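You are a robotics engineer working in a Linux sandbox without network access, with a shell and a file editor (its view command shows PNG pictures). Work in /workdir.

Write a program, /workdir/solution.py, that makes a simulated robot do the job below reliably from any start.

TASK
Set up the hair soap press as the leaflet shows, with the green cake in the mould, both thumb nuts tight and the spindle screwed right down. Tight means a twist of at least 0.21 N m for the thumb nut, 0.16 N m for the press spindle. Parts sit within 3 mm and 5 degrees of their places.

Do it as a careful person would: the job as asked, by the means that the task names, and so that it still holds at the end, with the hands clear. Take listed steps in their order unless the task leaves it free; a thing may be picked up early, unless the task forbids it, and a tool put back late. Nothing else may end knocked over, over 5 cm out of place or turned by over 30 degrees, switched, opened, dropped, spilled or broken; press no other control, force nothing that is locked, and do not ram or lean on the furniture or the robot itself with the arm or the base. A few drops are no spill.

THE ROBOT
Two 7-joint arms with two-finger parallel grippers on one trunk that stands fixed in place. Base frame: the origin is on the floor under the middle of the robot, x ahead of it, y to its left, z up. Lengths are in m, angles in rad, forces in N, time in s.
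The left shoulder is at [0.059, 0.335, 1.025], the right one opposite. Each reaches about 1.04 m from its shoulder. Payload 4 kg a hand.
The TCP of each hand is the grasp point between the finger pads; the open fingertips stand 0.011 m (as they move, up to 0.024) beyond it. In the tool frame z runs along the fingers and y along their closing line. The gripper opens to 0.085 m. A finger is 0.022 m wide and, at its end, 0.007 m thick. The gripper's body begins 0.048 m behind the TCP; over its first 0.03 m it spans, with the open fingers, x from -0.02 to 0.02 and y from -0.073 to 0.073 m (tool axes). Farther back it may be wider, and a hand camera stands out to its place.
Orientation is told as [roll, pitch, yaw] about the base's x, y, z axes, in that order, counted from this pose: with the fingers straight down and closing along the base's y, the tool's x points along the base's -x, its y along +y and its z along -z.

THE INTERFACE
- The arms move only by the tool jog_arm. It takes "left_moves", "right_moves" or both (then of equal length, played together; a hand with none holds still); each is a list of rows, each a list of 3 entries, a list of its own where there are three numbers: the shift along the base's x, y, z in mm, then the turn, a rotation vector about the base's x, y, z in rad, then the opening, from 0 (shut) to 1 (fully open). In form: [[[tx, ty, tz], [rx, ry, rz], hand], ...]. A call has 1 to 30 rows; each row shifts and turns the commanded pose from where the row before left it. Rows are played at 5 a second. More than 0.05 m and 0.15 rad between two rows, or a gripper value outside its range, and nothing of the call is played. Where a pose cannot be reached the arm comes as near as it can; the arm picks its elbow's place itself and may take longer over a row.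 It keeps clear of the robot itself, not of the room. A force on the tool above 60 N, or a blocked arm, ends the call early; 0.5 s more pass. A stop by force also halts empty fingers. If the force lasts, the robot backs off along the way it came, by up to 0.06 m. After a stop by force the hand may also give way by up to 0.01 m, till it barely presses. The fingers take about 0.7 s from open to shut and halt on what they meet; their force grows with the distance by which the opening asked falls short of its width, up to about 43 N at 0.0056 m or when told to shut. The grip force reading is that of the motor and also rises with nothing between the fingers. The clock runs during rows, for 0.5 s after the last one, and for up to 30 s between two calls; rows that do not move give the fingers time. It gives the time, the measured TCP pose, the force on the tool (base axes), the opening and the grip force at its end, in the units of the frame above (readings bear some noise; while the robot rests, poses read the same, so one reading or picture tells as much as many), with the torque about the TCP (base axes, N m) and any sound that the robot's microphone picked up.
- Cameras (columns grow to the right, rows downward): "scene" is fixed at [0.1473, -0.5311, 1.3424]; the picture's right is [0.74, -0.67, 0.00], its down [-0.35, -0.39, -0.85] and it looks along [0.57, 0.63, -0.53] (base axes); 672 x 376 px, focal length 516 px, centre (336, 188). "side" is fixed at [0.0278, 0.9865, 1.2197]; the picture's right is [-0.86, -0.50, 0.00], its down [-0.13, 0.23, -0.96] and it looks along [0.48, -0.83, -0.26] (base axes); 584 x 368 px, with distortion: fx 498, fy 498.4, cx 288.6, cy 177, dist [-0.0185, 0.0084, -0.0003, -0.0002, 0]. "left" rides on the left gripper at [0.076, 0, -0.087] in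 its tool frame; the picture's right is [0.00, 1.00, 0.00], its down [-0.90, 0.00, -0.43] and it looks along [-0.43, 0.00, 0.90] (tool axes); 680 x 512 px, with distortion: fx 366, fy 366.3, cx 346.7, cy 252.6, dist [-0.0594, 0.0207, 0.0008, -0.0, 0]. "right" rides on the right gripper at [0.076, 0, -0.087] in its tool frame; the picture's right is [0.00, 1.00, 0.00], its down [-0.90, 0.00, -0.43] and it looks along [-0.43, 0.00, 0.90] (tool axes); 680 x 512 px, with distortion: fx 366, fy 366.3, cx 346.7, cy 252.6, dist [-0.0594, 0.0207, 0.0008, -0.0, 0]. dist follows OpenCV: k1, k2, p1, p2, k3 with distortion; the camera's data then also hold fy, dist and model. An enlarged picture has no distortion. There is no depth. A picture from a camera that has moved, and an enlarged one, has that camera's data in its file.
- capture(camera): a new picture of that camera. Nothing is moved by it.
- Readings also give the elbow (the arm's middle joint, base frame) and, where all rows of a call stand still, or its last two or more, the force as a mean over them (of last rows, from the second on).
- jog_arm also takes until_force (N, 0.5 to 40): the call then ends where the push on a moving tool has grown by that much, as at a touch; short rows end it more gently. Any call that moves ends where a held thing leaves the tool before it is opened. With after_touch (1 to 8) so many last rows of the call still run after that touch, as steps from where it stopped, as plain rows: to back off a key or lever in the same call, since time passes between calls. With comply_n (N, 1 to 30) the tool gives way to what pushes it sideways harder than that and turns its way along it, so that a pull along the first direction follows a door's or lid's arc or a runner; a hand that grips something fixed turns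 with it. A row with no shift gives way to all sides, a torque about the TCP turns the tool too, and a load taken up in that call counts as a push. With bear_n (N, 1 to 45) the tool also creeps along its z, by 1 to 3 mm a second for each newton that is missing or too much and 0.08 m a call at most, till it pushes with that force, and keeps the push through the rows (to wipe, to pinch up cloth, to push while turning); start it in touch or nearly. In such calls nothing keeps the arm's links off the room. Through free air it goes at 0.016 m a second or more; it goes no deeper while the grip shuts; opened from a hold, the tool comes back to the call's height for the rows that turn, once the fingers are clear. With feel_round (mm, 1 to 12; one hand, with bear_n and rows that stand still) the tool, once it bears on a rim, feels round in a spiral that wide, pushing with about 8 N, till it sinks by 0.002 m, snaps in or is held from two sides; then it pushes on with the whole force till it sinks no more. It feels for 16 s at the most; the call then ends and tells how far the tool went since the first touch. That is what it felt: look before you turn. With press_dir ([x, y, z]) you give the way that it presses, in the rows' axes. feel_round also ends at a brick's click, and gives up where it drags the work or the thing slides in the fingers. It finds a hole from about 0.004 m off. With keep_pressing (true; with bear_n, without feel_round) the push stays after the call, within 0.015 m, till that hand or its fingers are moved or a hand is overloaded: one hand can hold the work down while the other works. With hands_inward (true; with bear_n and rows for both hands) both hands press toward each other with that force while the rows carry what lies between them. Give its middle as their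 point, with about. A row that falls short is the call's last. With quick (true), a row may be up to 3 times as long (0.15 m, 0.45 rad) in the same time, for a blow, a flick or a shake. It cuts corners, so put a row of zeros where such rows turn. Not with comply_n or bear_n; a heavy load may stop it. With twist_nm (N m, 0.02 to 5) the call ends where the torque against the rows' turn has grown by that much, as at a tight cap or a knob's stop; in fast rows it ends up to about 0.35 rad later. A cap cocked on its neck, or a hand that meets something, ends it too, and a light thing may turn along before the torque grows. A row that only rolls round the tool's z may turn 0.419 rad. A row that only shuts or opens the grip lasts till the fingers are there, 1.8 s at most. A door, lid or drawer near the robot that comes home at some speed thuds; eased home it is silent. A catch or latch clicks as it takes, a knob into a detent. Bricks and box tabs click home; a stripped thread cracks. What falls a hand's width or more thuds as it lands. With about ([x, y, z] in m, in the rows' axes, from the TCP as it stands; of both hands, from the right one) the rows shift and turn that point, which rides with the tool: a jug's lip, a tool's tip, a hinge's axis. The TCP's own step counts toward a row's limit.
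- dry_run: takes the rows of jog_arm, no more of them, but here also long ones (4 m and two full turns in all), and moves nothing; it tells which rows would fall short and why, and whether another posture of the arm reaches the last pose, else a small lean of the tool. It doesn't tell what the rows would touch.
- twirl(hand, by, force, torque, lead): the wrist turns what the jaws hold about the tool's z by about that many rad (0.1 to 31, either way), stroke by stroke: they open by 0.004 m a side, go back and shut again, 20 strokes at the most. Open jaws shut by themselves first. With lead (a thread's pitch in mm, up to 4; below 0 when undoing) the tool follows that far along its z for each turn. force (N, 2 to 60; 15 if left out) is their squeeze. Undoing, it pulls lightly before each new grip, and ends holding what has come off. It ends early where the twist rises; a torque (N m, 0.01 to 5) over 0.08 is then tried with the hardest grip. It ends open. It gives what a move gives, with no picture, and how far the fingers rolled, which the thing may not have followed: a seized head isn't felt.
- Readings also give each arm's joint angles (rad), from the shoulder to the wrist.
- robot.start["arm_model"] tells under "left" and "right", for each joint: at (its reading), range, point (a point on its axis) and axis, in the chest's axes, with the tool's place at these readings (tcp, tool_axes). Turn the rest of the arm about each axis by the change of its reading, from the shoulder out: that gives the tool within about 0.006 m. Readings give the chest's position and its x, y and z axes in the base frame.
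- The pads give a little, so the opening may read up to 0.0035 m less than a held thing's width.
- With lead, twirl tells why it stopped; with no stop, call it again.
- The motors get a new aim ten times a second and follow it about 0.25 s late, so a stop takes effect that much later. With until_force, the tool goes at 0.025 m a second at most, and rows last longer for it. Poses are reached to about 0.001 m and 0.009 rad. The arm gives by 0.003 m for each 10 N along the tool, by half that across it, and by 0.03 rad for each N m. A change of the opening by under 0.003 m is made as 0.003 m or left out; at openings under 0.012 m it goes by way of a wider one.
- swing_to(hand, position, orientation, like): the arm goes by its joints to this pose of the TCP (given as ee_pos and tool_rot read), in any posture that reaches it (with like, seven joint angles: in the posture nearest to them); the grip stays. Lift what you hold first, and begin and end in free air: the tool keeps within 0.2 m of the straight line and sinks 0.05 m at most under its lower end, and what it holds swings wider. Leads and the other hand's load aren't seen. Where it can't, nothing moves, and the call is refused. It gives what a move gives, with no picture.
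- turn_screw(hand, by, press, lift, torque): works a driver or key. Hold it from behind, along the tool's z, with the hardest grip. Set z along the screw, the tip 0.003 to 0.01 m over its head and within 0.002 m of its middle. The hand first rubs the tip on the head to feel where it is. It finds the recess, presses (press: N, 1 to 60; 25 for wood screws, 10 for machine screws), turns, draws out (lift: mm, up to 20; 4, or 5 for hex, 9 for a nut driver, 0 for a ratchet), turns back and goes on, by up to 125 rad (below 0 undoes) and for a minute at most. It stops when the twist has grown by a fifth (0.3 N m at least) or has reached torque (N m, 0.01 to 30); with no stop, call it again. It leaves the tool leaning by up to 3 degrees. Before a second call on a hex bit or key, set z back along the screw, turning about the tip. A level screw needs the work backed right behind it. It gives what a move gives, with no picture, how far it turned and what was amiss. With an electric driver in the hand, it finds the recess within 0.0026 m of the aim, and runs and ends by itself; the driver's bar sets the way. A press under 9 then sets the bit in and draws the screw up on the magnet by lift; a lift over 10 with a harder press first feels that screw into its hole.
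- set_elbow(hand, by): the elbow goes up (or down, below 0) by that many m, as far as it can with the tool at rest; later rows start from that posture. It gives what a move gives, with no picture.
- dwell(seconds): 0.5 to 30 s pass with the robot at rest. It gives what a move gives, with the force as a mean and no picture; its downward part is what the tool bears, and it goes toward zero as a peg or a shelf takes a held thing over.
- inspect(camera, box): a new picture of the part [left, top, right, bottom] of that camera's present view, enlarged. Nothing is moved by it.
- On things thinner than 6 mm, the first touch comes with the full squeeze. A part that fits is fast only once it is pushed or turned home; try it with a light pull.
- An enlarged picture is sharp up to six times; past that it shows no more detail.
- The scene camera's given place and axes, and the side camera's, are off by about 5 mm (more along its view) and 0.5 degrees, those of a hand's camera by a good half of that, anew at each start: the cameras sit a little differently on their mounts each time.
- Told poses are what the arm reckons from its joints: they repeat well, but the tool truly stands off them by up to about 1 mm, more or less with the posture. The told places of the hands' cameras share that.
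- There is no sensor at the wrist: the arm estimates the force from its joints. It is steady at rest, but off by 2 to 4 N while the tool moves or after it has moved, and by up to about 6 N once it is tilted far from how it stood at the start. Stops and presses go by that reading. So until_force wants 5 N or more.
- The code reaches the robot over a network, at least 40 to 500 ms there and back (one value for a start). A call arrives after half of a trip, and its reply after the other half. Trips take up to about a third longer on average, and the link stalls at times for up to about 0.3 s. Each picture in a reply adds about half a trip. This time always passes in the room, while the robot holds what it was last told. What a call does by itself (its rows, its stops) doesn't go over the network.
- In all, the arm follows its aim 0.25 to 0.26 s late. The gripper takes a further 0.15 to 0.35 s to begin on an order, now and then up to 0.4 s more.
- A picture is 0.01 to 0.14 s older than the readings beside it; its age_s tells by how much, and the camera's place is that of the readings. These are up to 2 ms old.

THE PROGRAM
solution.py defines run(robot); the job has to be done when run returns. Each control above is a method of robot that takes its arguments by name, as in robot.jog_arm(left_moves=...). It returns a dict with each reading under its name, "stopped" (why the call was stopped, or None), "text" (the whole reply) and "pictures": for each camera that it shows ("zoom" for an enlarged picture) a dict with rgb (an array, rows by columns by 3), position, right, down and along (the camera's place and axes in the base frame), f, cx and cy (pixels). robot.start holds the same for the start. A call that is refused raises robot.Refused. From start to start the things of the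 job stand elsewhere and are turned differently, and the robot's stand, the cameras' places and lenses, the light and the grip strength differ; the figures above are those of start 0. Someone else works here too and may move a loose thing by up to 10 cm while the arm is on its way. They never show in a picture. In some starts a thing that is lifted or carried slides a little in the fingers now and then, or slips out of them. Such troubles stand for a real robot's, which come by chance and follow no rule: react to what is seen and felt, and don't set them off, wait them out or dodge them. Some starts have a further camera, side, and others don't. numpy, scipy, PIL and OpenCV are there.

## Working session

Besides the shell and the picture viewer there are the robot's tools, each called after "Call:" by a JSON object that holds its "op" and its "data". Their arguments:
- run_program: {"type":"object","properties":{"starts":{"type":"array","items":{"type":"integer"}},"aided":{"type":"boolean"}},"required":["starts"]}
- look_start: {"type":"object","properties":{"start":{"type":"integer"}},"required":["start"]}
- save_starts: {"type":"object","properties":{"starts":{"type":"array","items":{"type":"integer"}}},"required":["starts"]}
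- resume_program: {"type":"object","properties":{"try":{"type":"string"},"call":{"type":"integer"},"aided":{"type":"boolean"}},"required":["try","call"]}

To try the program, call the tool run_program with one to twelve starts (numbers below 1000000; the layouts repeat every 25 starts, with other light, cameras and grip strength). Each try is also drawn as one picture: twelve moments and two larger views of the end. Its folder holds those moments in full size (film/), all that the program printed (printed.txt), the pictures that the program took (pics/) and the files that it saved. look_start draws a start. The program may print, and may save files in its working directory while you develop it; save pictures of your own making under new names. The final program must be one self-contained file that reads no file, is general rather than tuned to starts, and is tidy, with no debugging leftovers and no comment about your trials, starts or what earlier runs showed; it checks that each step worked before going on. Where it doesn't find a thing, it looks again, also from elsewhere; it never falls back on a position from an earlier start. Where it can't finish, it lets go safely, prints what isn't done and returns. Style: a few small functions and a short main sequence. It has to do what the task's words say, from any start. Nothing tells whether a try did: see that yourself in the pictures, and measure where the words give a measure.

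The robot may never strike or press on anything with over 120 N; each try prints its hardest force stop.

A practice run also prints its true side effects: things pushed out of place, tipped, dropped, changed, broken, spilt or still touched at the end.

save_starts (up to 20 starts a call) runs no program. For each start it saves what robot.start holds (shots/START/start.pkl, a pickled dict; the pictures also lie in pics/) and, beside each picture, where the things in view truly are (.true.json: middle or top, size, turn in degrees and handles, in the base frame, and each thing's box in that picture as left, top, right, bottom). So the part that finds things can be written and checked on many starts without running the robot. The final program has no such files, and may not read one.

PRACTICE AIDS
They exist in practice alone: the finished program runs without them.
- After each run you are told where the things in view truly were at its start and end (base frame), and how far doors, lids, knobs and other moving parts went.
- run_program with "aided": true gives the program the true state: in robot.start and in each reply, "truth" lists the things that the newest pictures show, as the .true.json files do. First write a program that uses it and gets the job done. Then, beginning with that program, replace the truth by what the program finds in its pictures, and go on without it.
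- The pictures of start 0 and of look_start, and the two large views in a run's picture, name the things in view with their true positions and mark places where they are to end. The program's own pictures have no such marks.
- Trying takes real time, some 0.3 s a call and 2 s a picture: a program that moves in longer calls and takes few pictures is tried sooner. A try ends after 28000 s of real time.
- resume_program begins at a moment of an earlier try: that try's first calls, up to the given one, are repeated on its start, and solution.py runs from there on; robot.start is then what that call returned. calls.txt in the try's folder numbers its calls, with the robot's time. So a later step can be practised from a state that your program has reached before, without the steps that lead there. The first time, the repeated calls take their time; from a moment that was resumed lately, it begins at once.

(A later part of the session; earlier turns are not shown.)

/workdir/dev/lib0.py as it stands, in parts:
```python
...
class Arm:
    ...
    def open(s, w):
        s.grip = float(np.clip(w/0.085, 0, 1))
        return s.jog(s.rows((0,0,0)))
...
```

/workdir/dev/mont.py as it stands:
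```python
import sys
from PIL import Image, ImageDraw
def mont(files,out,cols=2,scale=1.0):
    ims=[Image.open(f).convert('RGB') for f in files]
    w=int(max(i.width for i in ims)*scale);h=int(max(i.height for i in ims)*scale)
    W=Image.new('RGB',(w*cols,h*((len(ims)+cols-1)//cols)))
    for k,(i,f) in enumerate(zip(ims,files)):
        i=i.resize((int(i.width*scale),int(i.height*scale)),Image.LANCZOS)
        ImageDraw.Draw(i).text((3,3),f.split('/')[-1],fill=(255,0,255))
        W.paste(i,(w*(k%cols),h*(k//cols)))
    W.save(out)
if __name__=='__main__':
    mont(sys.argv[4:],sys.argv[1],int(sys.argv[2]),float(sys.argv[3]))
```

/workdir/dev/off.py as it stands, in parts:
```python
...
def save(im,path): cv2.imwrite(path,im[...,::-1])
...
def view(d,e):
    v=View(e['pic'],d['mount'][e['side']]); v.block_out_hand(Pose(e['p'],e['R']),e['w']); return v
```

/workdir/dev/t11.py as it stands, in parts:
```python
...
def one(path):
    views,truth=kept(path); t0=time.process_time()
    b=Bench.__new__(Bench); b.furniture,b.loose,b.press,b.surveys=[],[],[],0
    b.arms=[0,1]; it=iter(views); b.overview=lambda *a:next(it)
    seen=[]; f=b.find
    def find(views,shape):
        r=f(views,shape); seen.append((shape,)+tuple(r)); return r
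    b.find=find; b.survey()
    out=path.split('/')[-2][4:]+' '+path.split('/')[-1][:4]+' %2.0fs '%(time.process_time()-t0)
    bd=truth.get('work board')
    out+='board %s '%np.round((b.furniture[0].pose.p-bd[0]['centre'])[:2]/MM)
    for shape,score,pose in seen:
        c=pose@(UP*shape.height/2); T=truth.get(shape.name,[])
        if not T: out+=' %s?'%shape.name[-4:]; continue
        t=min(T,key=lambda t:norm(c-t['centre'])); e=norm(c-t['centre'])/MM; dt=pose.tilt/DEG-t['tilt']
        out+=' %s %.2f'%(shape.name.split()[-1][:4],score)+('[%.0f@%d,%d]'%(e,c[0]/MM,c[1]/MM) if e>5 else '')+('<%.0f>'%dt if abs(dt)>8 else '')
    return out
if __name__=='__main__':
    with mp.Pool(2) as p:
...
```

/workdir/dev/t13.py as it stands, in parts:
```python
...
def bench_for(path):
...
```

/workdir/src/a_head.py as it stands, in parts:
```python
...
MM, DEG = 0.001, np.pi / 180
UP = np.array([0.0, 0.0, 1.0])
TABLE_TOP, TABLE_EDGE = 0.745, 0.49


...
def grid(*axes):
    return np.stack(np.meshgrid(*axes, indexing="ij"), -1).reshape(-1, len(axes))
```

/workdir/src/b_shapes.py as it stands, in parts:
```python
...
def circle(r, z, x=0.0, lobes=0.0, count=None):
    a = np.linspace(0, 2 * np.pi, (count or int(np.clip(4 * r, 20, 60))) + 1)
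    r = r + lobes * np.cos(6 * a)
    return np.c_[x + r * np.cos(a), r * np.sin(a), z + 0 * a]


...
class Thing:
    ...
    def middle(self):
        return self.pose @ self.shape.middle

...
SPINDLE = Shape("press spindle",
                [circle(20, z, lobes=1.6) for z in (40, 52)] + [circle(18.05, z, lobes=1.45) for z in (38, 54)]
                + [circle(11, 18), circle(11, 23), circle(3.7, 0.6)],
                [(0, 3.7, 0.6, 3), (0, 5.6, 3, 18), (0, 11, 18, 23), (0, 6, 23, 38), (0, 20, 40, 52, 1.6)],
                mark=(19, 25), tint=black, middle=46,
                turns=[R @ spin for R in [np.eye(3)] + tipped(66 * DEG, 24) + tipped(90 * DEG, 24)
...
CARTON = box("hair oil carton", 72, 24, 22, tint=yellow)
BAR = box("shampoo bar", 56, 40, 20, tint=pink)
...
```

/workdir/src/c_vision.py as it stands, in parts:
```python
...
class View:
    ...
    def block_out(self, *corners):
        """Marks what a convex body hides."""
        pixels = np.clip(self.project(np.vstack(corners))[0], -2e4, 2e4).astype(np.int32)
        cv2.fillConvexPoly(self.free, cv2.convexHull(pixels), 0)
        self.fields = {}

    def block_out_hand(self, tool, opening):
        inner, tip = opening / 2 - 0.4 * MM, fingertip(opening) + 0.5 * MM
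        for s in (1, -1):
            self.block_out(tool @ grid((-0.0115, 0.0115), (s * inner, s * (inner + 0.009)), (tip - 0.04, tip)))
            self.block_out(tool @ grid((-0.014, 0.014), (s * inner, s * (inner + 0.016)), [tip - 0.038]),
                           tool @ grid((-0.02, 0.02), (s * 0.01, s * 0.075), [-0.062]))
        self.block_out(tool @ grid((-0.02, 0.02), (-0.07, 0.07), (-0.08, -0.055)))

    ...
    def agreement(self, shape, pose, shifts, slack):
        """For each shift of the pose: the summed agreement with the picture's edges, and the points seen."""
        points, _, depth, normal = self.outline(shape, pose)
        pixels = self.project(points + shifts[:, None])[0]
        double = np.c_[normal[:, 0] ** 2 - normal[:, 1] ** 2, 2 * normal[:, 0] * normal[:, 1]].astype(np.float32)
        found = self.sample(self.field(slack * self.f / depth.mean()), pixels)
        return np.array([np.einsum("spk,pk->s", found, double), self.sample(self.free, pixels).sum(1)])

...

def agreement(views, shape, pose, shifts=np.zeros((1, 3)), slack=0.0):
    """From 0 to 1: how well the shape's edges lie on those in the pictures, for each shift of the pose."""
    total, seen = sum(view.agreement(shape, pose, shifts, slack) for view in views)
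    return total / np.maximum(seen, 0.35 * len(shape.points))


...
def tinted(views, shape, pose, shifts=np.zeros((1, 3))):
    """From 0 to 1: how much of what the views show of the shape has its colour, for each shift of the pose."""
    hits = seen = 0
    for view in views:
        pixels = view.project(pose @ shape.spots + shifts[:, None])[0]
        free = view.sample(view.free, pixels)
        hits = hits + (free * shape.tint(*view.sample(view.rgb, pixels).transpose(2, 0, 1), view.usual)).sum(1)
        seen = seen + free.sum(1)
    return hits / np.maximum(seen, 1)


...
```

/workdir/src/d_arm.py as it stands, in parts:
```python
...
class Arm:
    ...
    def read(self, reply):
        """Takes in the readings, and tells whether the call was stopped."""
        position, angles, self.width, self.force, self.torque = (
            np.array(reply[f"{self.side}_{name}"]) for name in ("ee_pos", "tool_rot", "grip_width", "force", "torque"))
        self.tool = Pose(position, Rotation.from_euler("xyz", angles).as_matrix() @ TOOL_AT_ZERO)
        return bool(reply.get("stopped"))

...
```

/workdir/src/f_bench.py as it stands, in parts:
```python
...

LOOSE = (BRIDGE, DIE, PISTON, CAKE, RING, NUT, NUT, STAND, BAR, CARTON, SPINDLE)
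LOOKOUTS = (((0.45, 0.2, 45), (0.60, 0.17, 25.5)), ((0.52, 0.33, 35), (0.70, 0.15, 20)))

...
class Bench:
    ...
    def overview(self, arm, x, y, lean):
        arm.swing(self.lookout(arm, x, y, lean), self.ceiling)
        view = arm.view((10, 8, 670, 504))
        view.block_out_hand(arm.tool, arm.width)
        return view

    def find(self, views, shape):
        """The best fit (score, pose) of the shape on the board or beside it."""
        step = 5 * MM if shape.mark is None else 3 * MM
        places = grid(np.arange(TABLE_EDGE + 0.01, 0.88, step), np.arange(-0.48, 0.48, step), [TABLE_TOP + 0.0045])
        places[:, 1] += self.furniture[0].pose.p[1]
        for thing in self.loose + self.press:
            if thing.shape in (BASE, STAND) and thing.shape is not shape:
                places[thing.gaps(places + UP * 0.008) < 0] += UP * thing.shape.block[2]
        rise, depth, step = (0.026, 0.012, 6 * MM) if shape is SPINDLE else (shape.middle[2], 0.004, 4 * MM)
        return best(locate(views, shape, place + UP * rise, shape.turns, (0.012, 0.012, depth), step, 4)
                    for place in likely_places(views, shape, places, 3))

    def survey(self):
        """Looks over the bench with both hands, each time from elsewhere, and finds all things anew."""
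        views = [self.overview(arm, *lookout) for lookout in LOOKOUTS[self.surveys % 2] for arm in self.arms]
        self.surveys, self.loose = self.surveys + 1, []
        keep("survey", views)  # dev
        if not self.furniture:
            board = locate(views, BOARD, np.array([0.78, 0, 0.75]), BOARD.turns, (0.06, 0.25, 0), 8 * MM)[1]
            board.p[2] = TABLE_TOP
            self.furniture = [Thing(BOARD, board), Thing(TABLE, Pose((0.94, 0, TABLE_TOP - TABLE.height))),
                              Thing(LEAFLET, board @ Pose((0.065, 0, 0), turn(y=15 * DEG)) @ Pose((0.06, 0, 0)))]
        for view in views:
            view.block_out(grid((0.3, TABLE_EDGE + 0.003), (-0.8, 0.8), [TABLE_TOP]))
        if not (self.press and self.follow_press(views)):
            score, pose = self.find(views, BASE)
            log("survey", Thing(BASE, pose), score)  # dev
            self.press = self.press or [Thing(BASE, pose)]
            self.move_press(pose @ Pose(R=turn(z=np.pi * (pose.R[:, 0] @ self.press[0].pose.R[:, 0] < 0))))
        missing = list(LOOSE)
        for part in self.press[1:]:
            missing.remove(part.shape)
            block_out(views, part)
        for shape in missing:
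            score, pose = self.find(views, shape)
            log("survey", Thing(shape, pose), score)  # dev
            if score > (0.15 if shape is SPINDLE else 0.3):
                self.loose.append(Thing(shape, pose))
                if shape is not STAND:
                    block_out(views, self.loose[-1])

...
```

View /tmp/m.png

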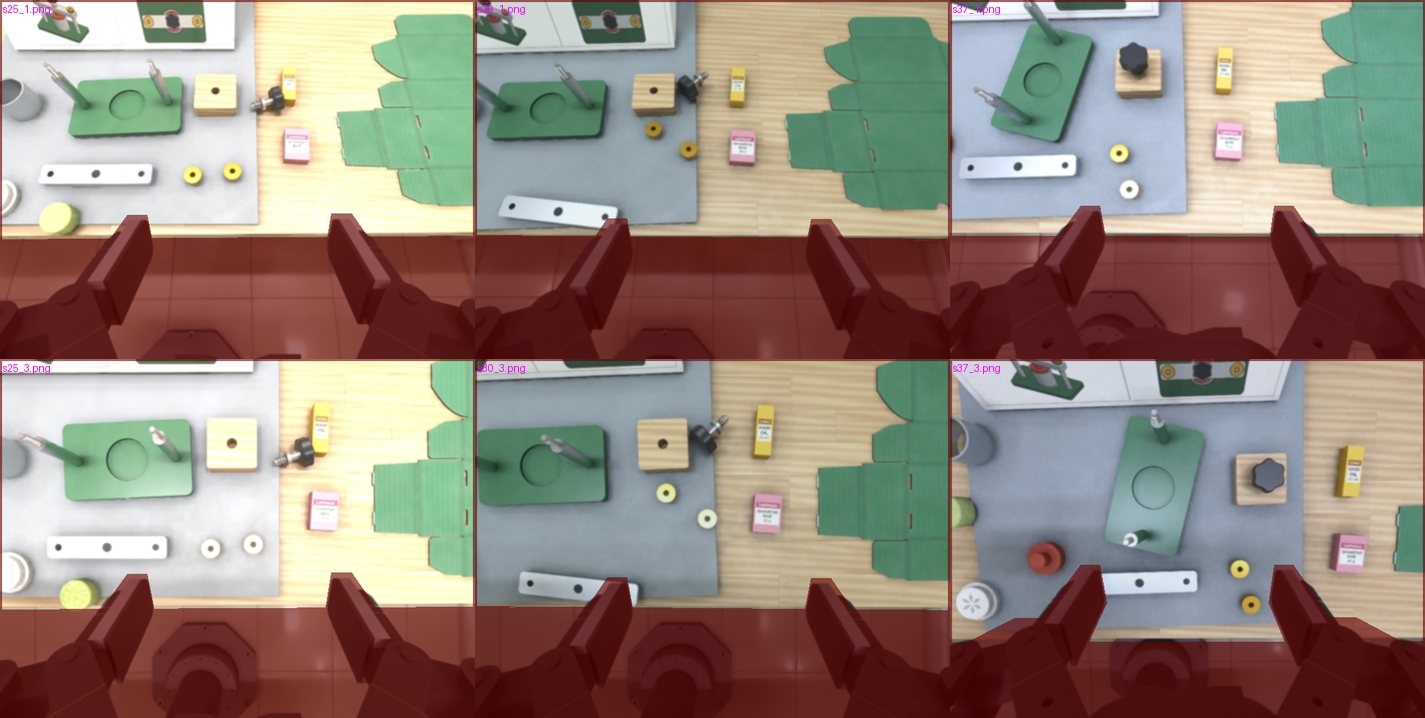

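```bash
cd /workdir && python3 - <<'E'
p='src/c_vision.py'; s=open(p).read()
s=s.replace("    return hits / np.maximum(seen, 1)\n","    return hits / np.maximum(seen, 0.4 * len(views) * len(shape.spots))\n")
s=s.replace('''def agreement(views, shape, pose, shifts=np.zeros((1, 3)), slack=0.0):''','''def agreement(views, shape, pose, shifts=np.zeros((1, 3)), slack=0.0, least=0.2):''')
s=s.replace("np.maximum(seen, 0.35 * len(shape.points))","np.maximum(seen, least * len(views) * len(shape.points))")
open(p,'w').write(s)
p='src/a_head.py'; s=open(p).read()
s=s.replace("0.745, 0.49\n","0.745, 0.495\n")
open(p,'w').write(s)
p='src/f_bench.py'; s=open(p).read()
s=s.replace('''            view.block_out(grid((0.3, TABLE_EDGE + 0.003), (-0.8, 0.8), [TABLE_TOP]))
''','''            view.block_out(grid((0.3, TABLE_EDGE + 0.005), (-0.8, 0.8), [TABLE_TOP]))
            view.block_out(self.furniture[2].pose @ grid([-0.06], (-0.21, 0.21), (0.02, 0.29)))
''')
open(p,'w').write(s)
E
grep -n "LEAFLET" src/*.py; cd dev; cat > t12.py <<'E'
from t13 import *
for s,k in ((25,0),(27,1),(37,1)):
    b,views,truth=bench_for(f'/workdir/runs/025_start{s}/k00{k}_survey.pkl'); print(truth['leaflet'],truth['work board'])
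    for i in (1,3):
        v=views[i]; v.block_out(grid((0.3, TABLE_EDGE + 0.005), (-0.8, 0.8), [TABLE_TOP]))
        v.block_out(b.furniture[2].pose @ grid([-0.06], (-0.21, 0.21), (0.02, 0.29)))
        save(np.clip(v.rgb*(0.4+0.6*v.free[...,None])+(1-v.free[...,None])*np.array([60,0,0]),0,255).astype(np.uint8),f'/tmp/s{s}_{i}.png')
E
python3 t12.py; python3 mont.py /tmp/m.png 3 0.6 /tmp/s25_1.png /tmp/s27_1.png /tmp/s37_1.png /tmp/s25_3.png /tmp/s27_3.png /tmp/s37_3.png
```

```text
src/b_shapes.py:174:LEAFLET = box("leaflet", 120, 420, 290)
src/f_bench.py:67:                              Thing(LEAFLET, board @ Pose((0.065, 0, 0), turn(y=15 * DEG)) @ Pose((0.06, 0, 0)))]Traceback (most recent call last):
  File "/workdir/dev/t12.py", line 3, in <module>
    b,views,truth=bench_for(f'/workdir/runs/025_start{s}/k00{k}_survey.pkl'); print(truth['leaflet'],truth['work board'])
                                                                                    ~~~~~^^^^^^^^^^^
KeyError: 'leaflet'
Traceback (most recent call last):
  File "/workdir/dev/mont.py", line 13, in <module>
    mont(sys.argv[4:],sys.argv[1],int(sys.argv[2]),float(sys.argv[3]))
    ~~~~^^^^^^^^^^^^^^^^^^^^^^^^^^^^^^^^^^^^^^^^^^^^^^^^^^^^^^^^^^^^^^
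  File "/workdir/dev/mont.py", line 4, in mont
    ims=[Image.open(f).convert('RGB') for f in files]
         ~~~~~~~~~~^^^
FileNotFoundError: [Errno 2] No such file or directory: '/tmp/s27_1.png'
```

View /tmp/m.png

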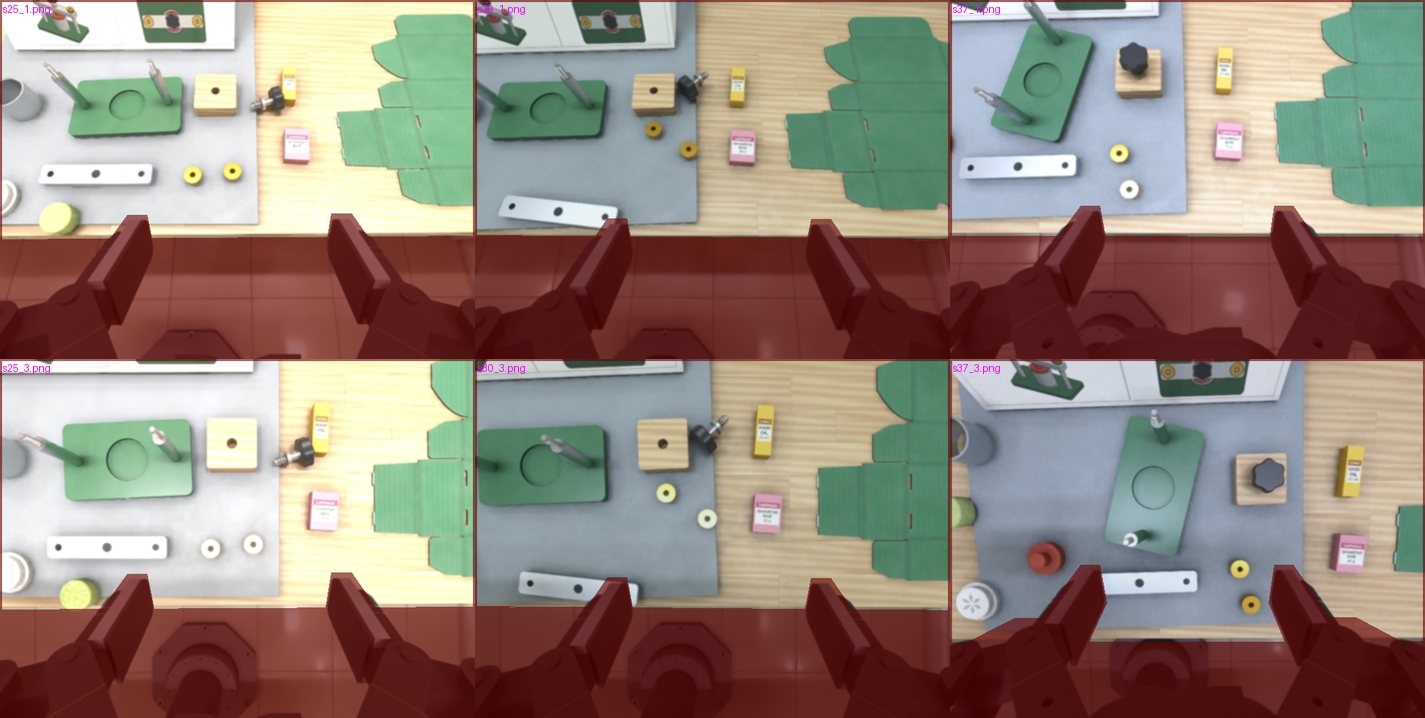

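```bash
cd /workdir && python3 - <<'E'
p='src/f_bench.py'; s=open(p).read()
s=s.replace('''            view.block_out(grid((0.3, TABLE_EDGE + 0.005), (-0.8, 0.8), [TABLE_TOP]))
''','')
s=s.replace('''        view.block_out_hand(arm.tool, arm.width)
        return view
''','''        view.block_out_hand(arm.tool, arm.width)
        view.block_out(grid((0.3, TABLE_EDGE + 0.005), (-0.8, 0.8), [TABLE_TOP]))
        return view
''')
open(p,'w').write(s)
p='dev/t11.py'; s=open(p).read()
s=s.replace("t0=time.process_time()\n","t0=time.process_time()\n    for v in views: v.block_out(grid((0.3, TABLE_EDGE + 0.005), (-0.8, 0.8), [TABLE_TOP]))\n")
s=s.replace("    return out\n","""    for i in (1,3):
        v=views[i]; save(np.clip(v.rgb*(0.4+0.6*v.free[...,None])+(1-v.free[...,None])*np.array([60,0,0]),0,255).astype(np.uint8),'/tmp/%s_%s_%d.png'%(path.split('/')[-2][4:],path.split('/')[-1][:4],i))
    return out
""")
open(p,'w').write(s)
E
cd dev; export OMP_NUM_THREADS=1 OPENBLAS_NUM_THREADS=1; time python3 t11.py; python3 mont.py /tmp/m.png 3 0.6 /tmp/start25_k000_1.png /tmp/start27_k001_1.png /tmp/start37_k001_1.png /tmp/start25_k000_3.png /tmp/start27_k001_3.png /tmp/start37_k001_3.png
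```

```text
start25 k000 24s board [1. 1.]  base 0.61 brid 0.86 die 0.68 pist 0.68 cake 0.73 ring 0.71<8> nut 0.78 nut 0.76 stan 0.72[150@874,-111] bar 0.36[10@627,-288] cart 0.42 spin 0.23[23@733,-257]<-22>
start25 k001 24s board [1. 1.]  base 0.60 brid 0.88 die 0.72 pist 0.68 cake 0.74 ring 0.74 nut 0.75 nut 0.73<13> stan 0.81 bar 0.54 cart 0.47 spin 0.29
start26 k000 23s board [1. 1.]  base 0.59 brid 0.87 die 0.74 pist 0.72 cake 0.78 ring 0.70 nut 0.80<10> nut 0.76 stan 0.72[339@872,107] bar 0.79 cart 0.75 spin 0.36[21@673,-194]<-62>
start26 k001 23s board [1. 0.]  base 0.58 brid 0.87 die 0.70 pist 0.72 cake 0.76 ring 0.76 nut 0.80<13> nut 0.76 stan 0.86 bar 0.79 cart 0.78 spin 0.39
start27 k000 23s board [1. 0.]  base 0.57 brid 0.86 die 0.76 pist 0.72 cake 0.70 ring 0.77 nut 0.79<10> nut 0.76 stan 0.69[140@878,-144] bar 0.78 cart 0.75 spin 0.33
start27 k001 23s board [ 1. -0.]  base 0.60 brid 0.86 die 0.78 pist 0.71 cake 0.72 ring 0.72 nut 0.74 nut 0.73 stan 0.81 bar 0.77 cart 0.76 spin 0.21[406@566,196]<-26>
start28 k000 22s board [0. 1.]  base 0.62 brid 0.87 die 0.70 pist 0.63 cake 0.80[5@648,216] ring 0.69 nut 0.78 nut 0.75 stan 0.83 bar 0.78 cart 0.72 spin 0.45
start28 k001 23s board [2. 1.]  base 0.59 brid 0.30[68@554,-51] die 0.72 pist 0.69 cake 0.80 ring 0.73 nut 0.78 nut 0.74<8> stan 0.80 bar 0.79 cart 0.77 spin 0.43
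start29 k000 23s board [-0.  1.]  base 0.61 brid 0.87 die 0.75 pist 0.67 cake 0.60 ring 0.70<12> nut 0.76 nut 0.75 stan 0.83 bar 0.79 cart 0.69 spin 0.26[7@738,-107]<-32>
start29 k001 23s board [2. 1.]  base 0.63 brid 0.88 die 0.49 pist 0.70 cake 0.66 ring 0.76 nut 0.79<9> nut 0.79 stan 0.83 bar 0.78 cart 0.74 spin 0.28
start30 k000 24s board [-1.  1.]  base 0.52 brid 0.75 die 0.70 pist 0.63 cake 0.78<9> ring 0.72[6@706,247]<12> nut 0.72<8> nut 0.72 stan 0.57[208@867,68] bar 0.80 cart 0.74 spin 0.27[11@757,-158]<-28>
start30 k001 25s board [1. 0.]  base 0.61 brid 0.81 die 0.80 pist 0.66 cake 0.62<11> ring 0.78<10> nut 0.77<10> nut 0.74<9> stan 0.83 bar 0.77 cart 0.76 spin 0.26
start31 k000 23s board [1. 0.]  base 0.59 brid 0.88 die 0.76 pist 0.67 cake 0.77 ring 0.69 nut 0.78 nut 0.76<14> stan 0.85 bar 0.78 cart 0.75 spin 0.54
start31 k001 24s board [1. 0.]  base 0.60 brid 0.83 die 0.80 pist 0.58 cake 0.78 ring 0.75 nut 0.82<10> nut 0.74 stan 0.86 bar 0.79 cart 0.77 spin 0.43
start32 k000 23s board [1. 2.]  base 0.62 brid 0.86 die 0.75 pist 0.67 cake 0.75 ring 0.68<9> nut 0.77 nut 0.75 stan 0.84 bar 0.43 cart 0.49 spin 0.20[28@631,-138]<-26>
start32 k001 23s board [2. 2.]  base 0.61 brid 0.86 die 0.76 pist 0.69 cake 0.75 ring 0.74 nut 0.76 nut 0.75 stan 0.86 bar 0.50 cart 0.49 spin 0.20[15@654,-148]<-23>
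start34 k000 23s board [-1.  2.]  base 0.59 brid 0.87 die 0.75 pist 0.66 cake 0.63 ring 0.73 nut 0.78 nut 0.76 stan 0.81[138@875,-153] bar 0.79 cart 0.77 spin 0.22
start34 k001 24s board [1. 2.]  base 0.68 brid 0.87 die 0.79 pist 0.69 cake 0.67 ring 0.75 nut 0.80<9> nut 0.76 stan 0.86 bar 0.80 cart 0.79 spin 0.30
start35 k000 23s board [-1. -0.]  base 0.56 brid 0.89 die 0.79 pist 0.68 cake 0.76 ring 0.69 nut 0.80<9> nut 0.75<9> stan 0.55[291@875,10] bar 0.78 cart 0.73 spin 0.67
start35 k001 24s board [ 1. -0.]  base 0.63 brid 0.87 die 0.80 pist 0.70 cake 0.72 ring 0.75 nut 0.82<12> nut 0.57 stan 0.65[316@884,33] bar 0.80 cart 0.77 spin 0.36[10@743,-243]
start36 k000 23s board [-8.  1.]  base 0.58 brid 0.87 die 0.72 pist 0.64 cake 0.67 ring 0.67 nut 0.74 nut 0.74 stan 0.80 bar 0.79 cart 0.75 spin 0.50
start36 k001 23s board [-7. -1.]  base 0.59 brid 0.78 die 0.78 pist 0.57[11@598,285] cake 0.73 ring 0.70 nut 0.79 nut 0.75 stan 0.85 bar 0.77 cart 0.79 spin 0.44
start37 k000 24s board [2. 0.]  base 0.63 brid 0.87 die 0.74 pist 0.71 cake 0.66 ring 0.67 nut 0.80<13> nut 0.79<9> stan 0.74[339@879,62] bar 0.79 cart 0.72 spin 0.67
start37 k001 24s board [2. 1.]  base 0.57 brid 0.87 die 0.79 pist 0.72 cake 0.67 ring 0.68 nut 0.81<12> nut 0.72<10> stan 0.67[310@880,29] bar 0.79 cart 0.76 spin 0.32[20@757,-243]
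real	4m42.941s
user	9m14.144s
sys	0m5.858s
```

View /tmp/m.png

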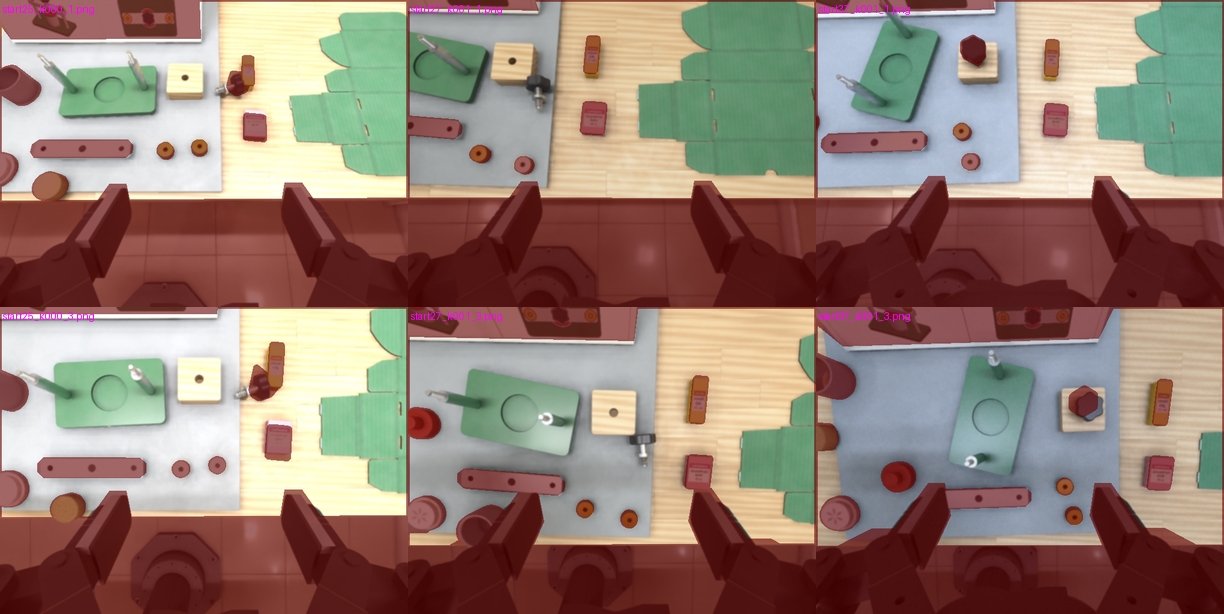

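```bash
cd /workdir && python3 - <<'E'
p='src/f_bench.py'; s=open(p).read()
s=s.replace("grid([-0.06], (-0.21, 0.21), (0.02, 0.29))","grid([-0.06], (-0.22, 0.22), (-0.02, 0.29))")
s=s.replace("rise, depth, step = (0.026, 0.012, 6 * MM) if shape is SPINDLE else (shape.middle[2], 0.004, 4 * MM)","rise, depth = (0.024, 0.008) if shape is SPINDLE else (shape.middle[2], 0.004)")
s=s.replace("(0.012, 0.012, depth), step, 4)","(0.012, 0.012, depth), 4 * MM)")
s=s.replace("STAND, BAR, CARTON, SPINDLE)","STAND, SPINDLE, BAR, CARTON)")
s=s.replace("((0.52, 0.33, 35), (0.70, 0.15, 20))","((0.48, 0.33, 38), (0.57, 0.14, 30))")
open(p,'w').write(s)
p='src/c_vision.py'; s=open(p).read()
s=s.replace("slack=0.0, least=0.2)","slack=0.0, least=0.4)").replace("least * len(views) * len(shape.points)","least * len(shape.points)")
s=s.replace("0.4 * len(views) * len(shape.spots)","len(shape.spots)")
open(p,'w').write(s)
p='src/b_shapes.py'; s=open(p).read()
s=s.replace("[circle(20, z, lobes=1.6) for z in (40, 52)] + [circle(18.05, z, lobes=1.45) for z in (38, 54)]","[circle(r, z, 0, 0.08 * r, 36) for r, z in ((18.05, 38), (20, 40), (20, 52), (18.05, 54))]")
open(p,'w').write(s)
E
cd dev; export OMP_NUM_THREADS=1 OPENBLAS_NUM_THREADS=1; (python3 t11.py > /tmp/t11.out 2>&1 &)
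```

```text
(no output)
```

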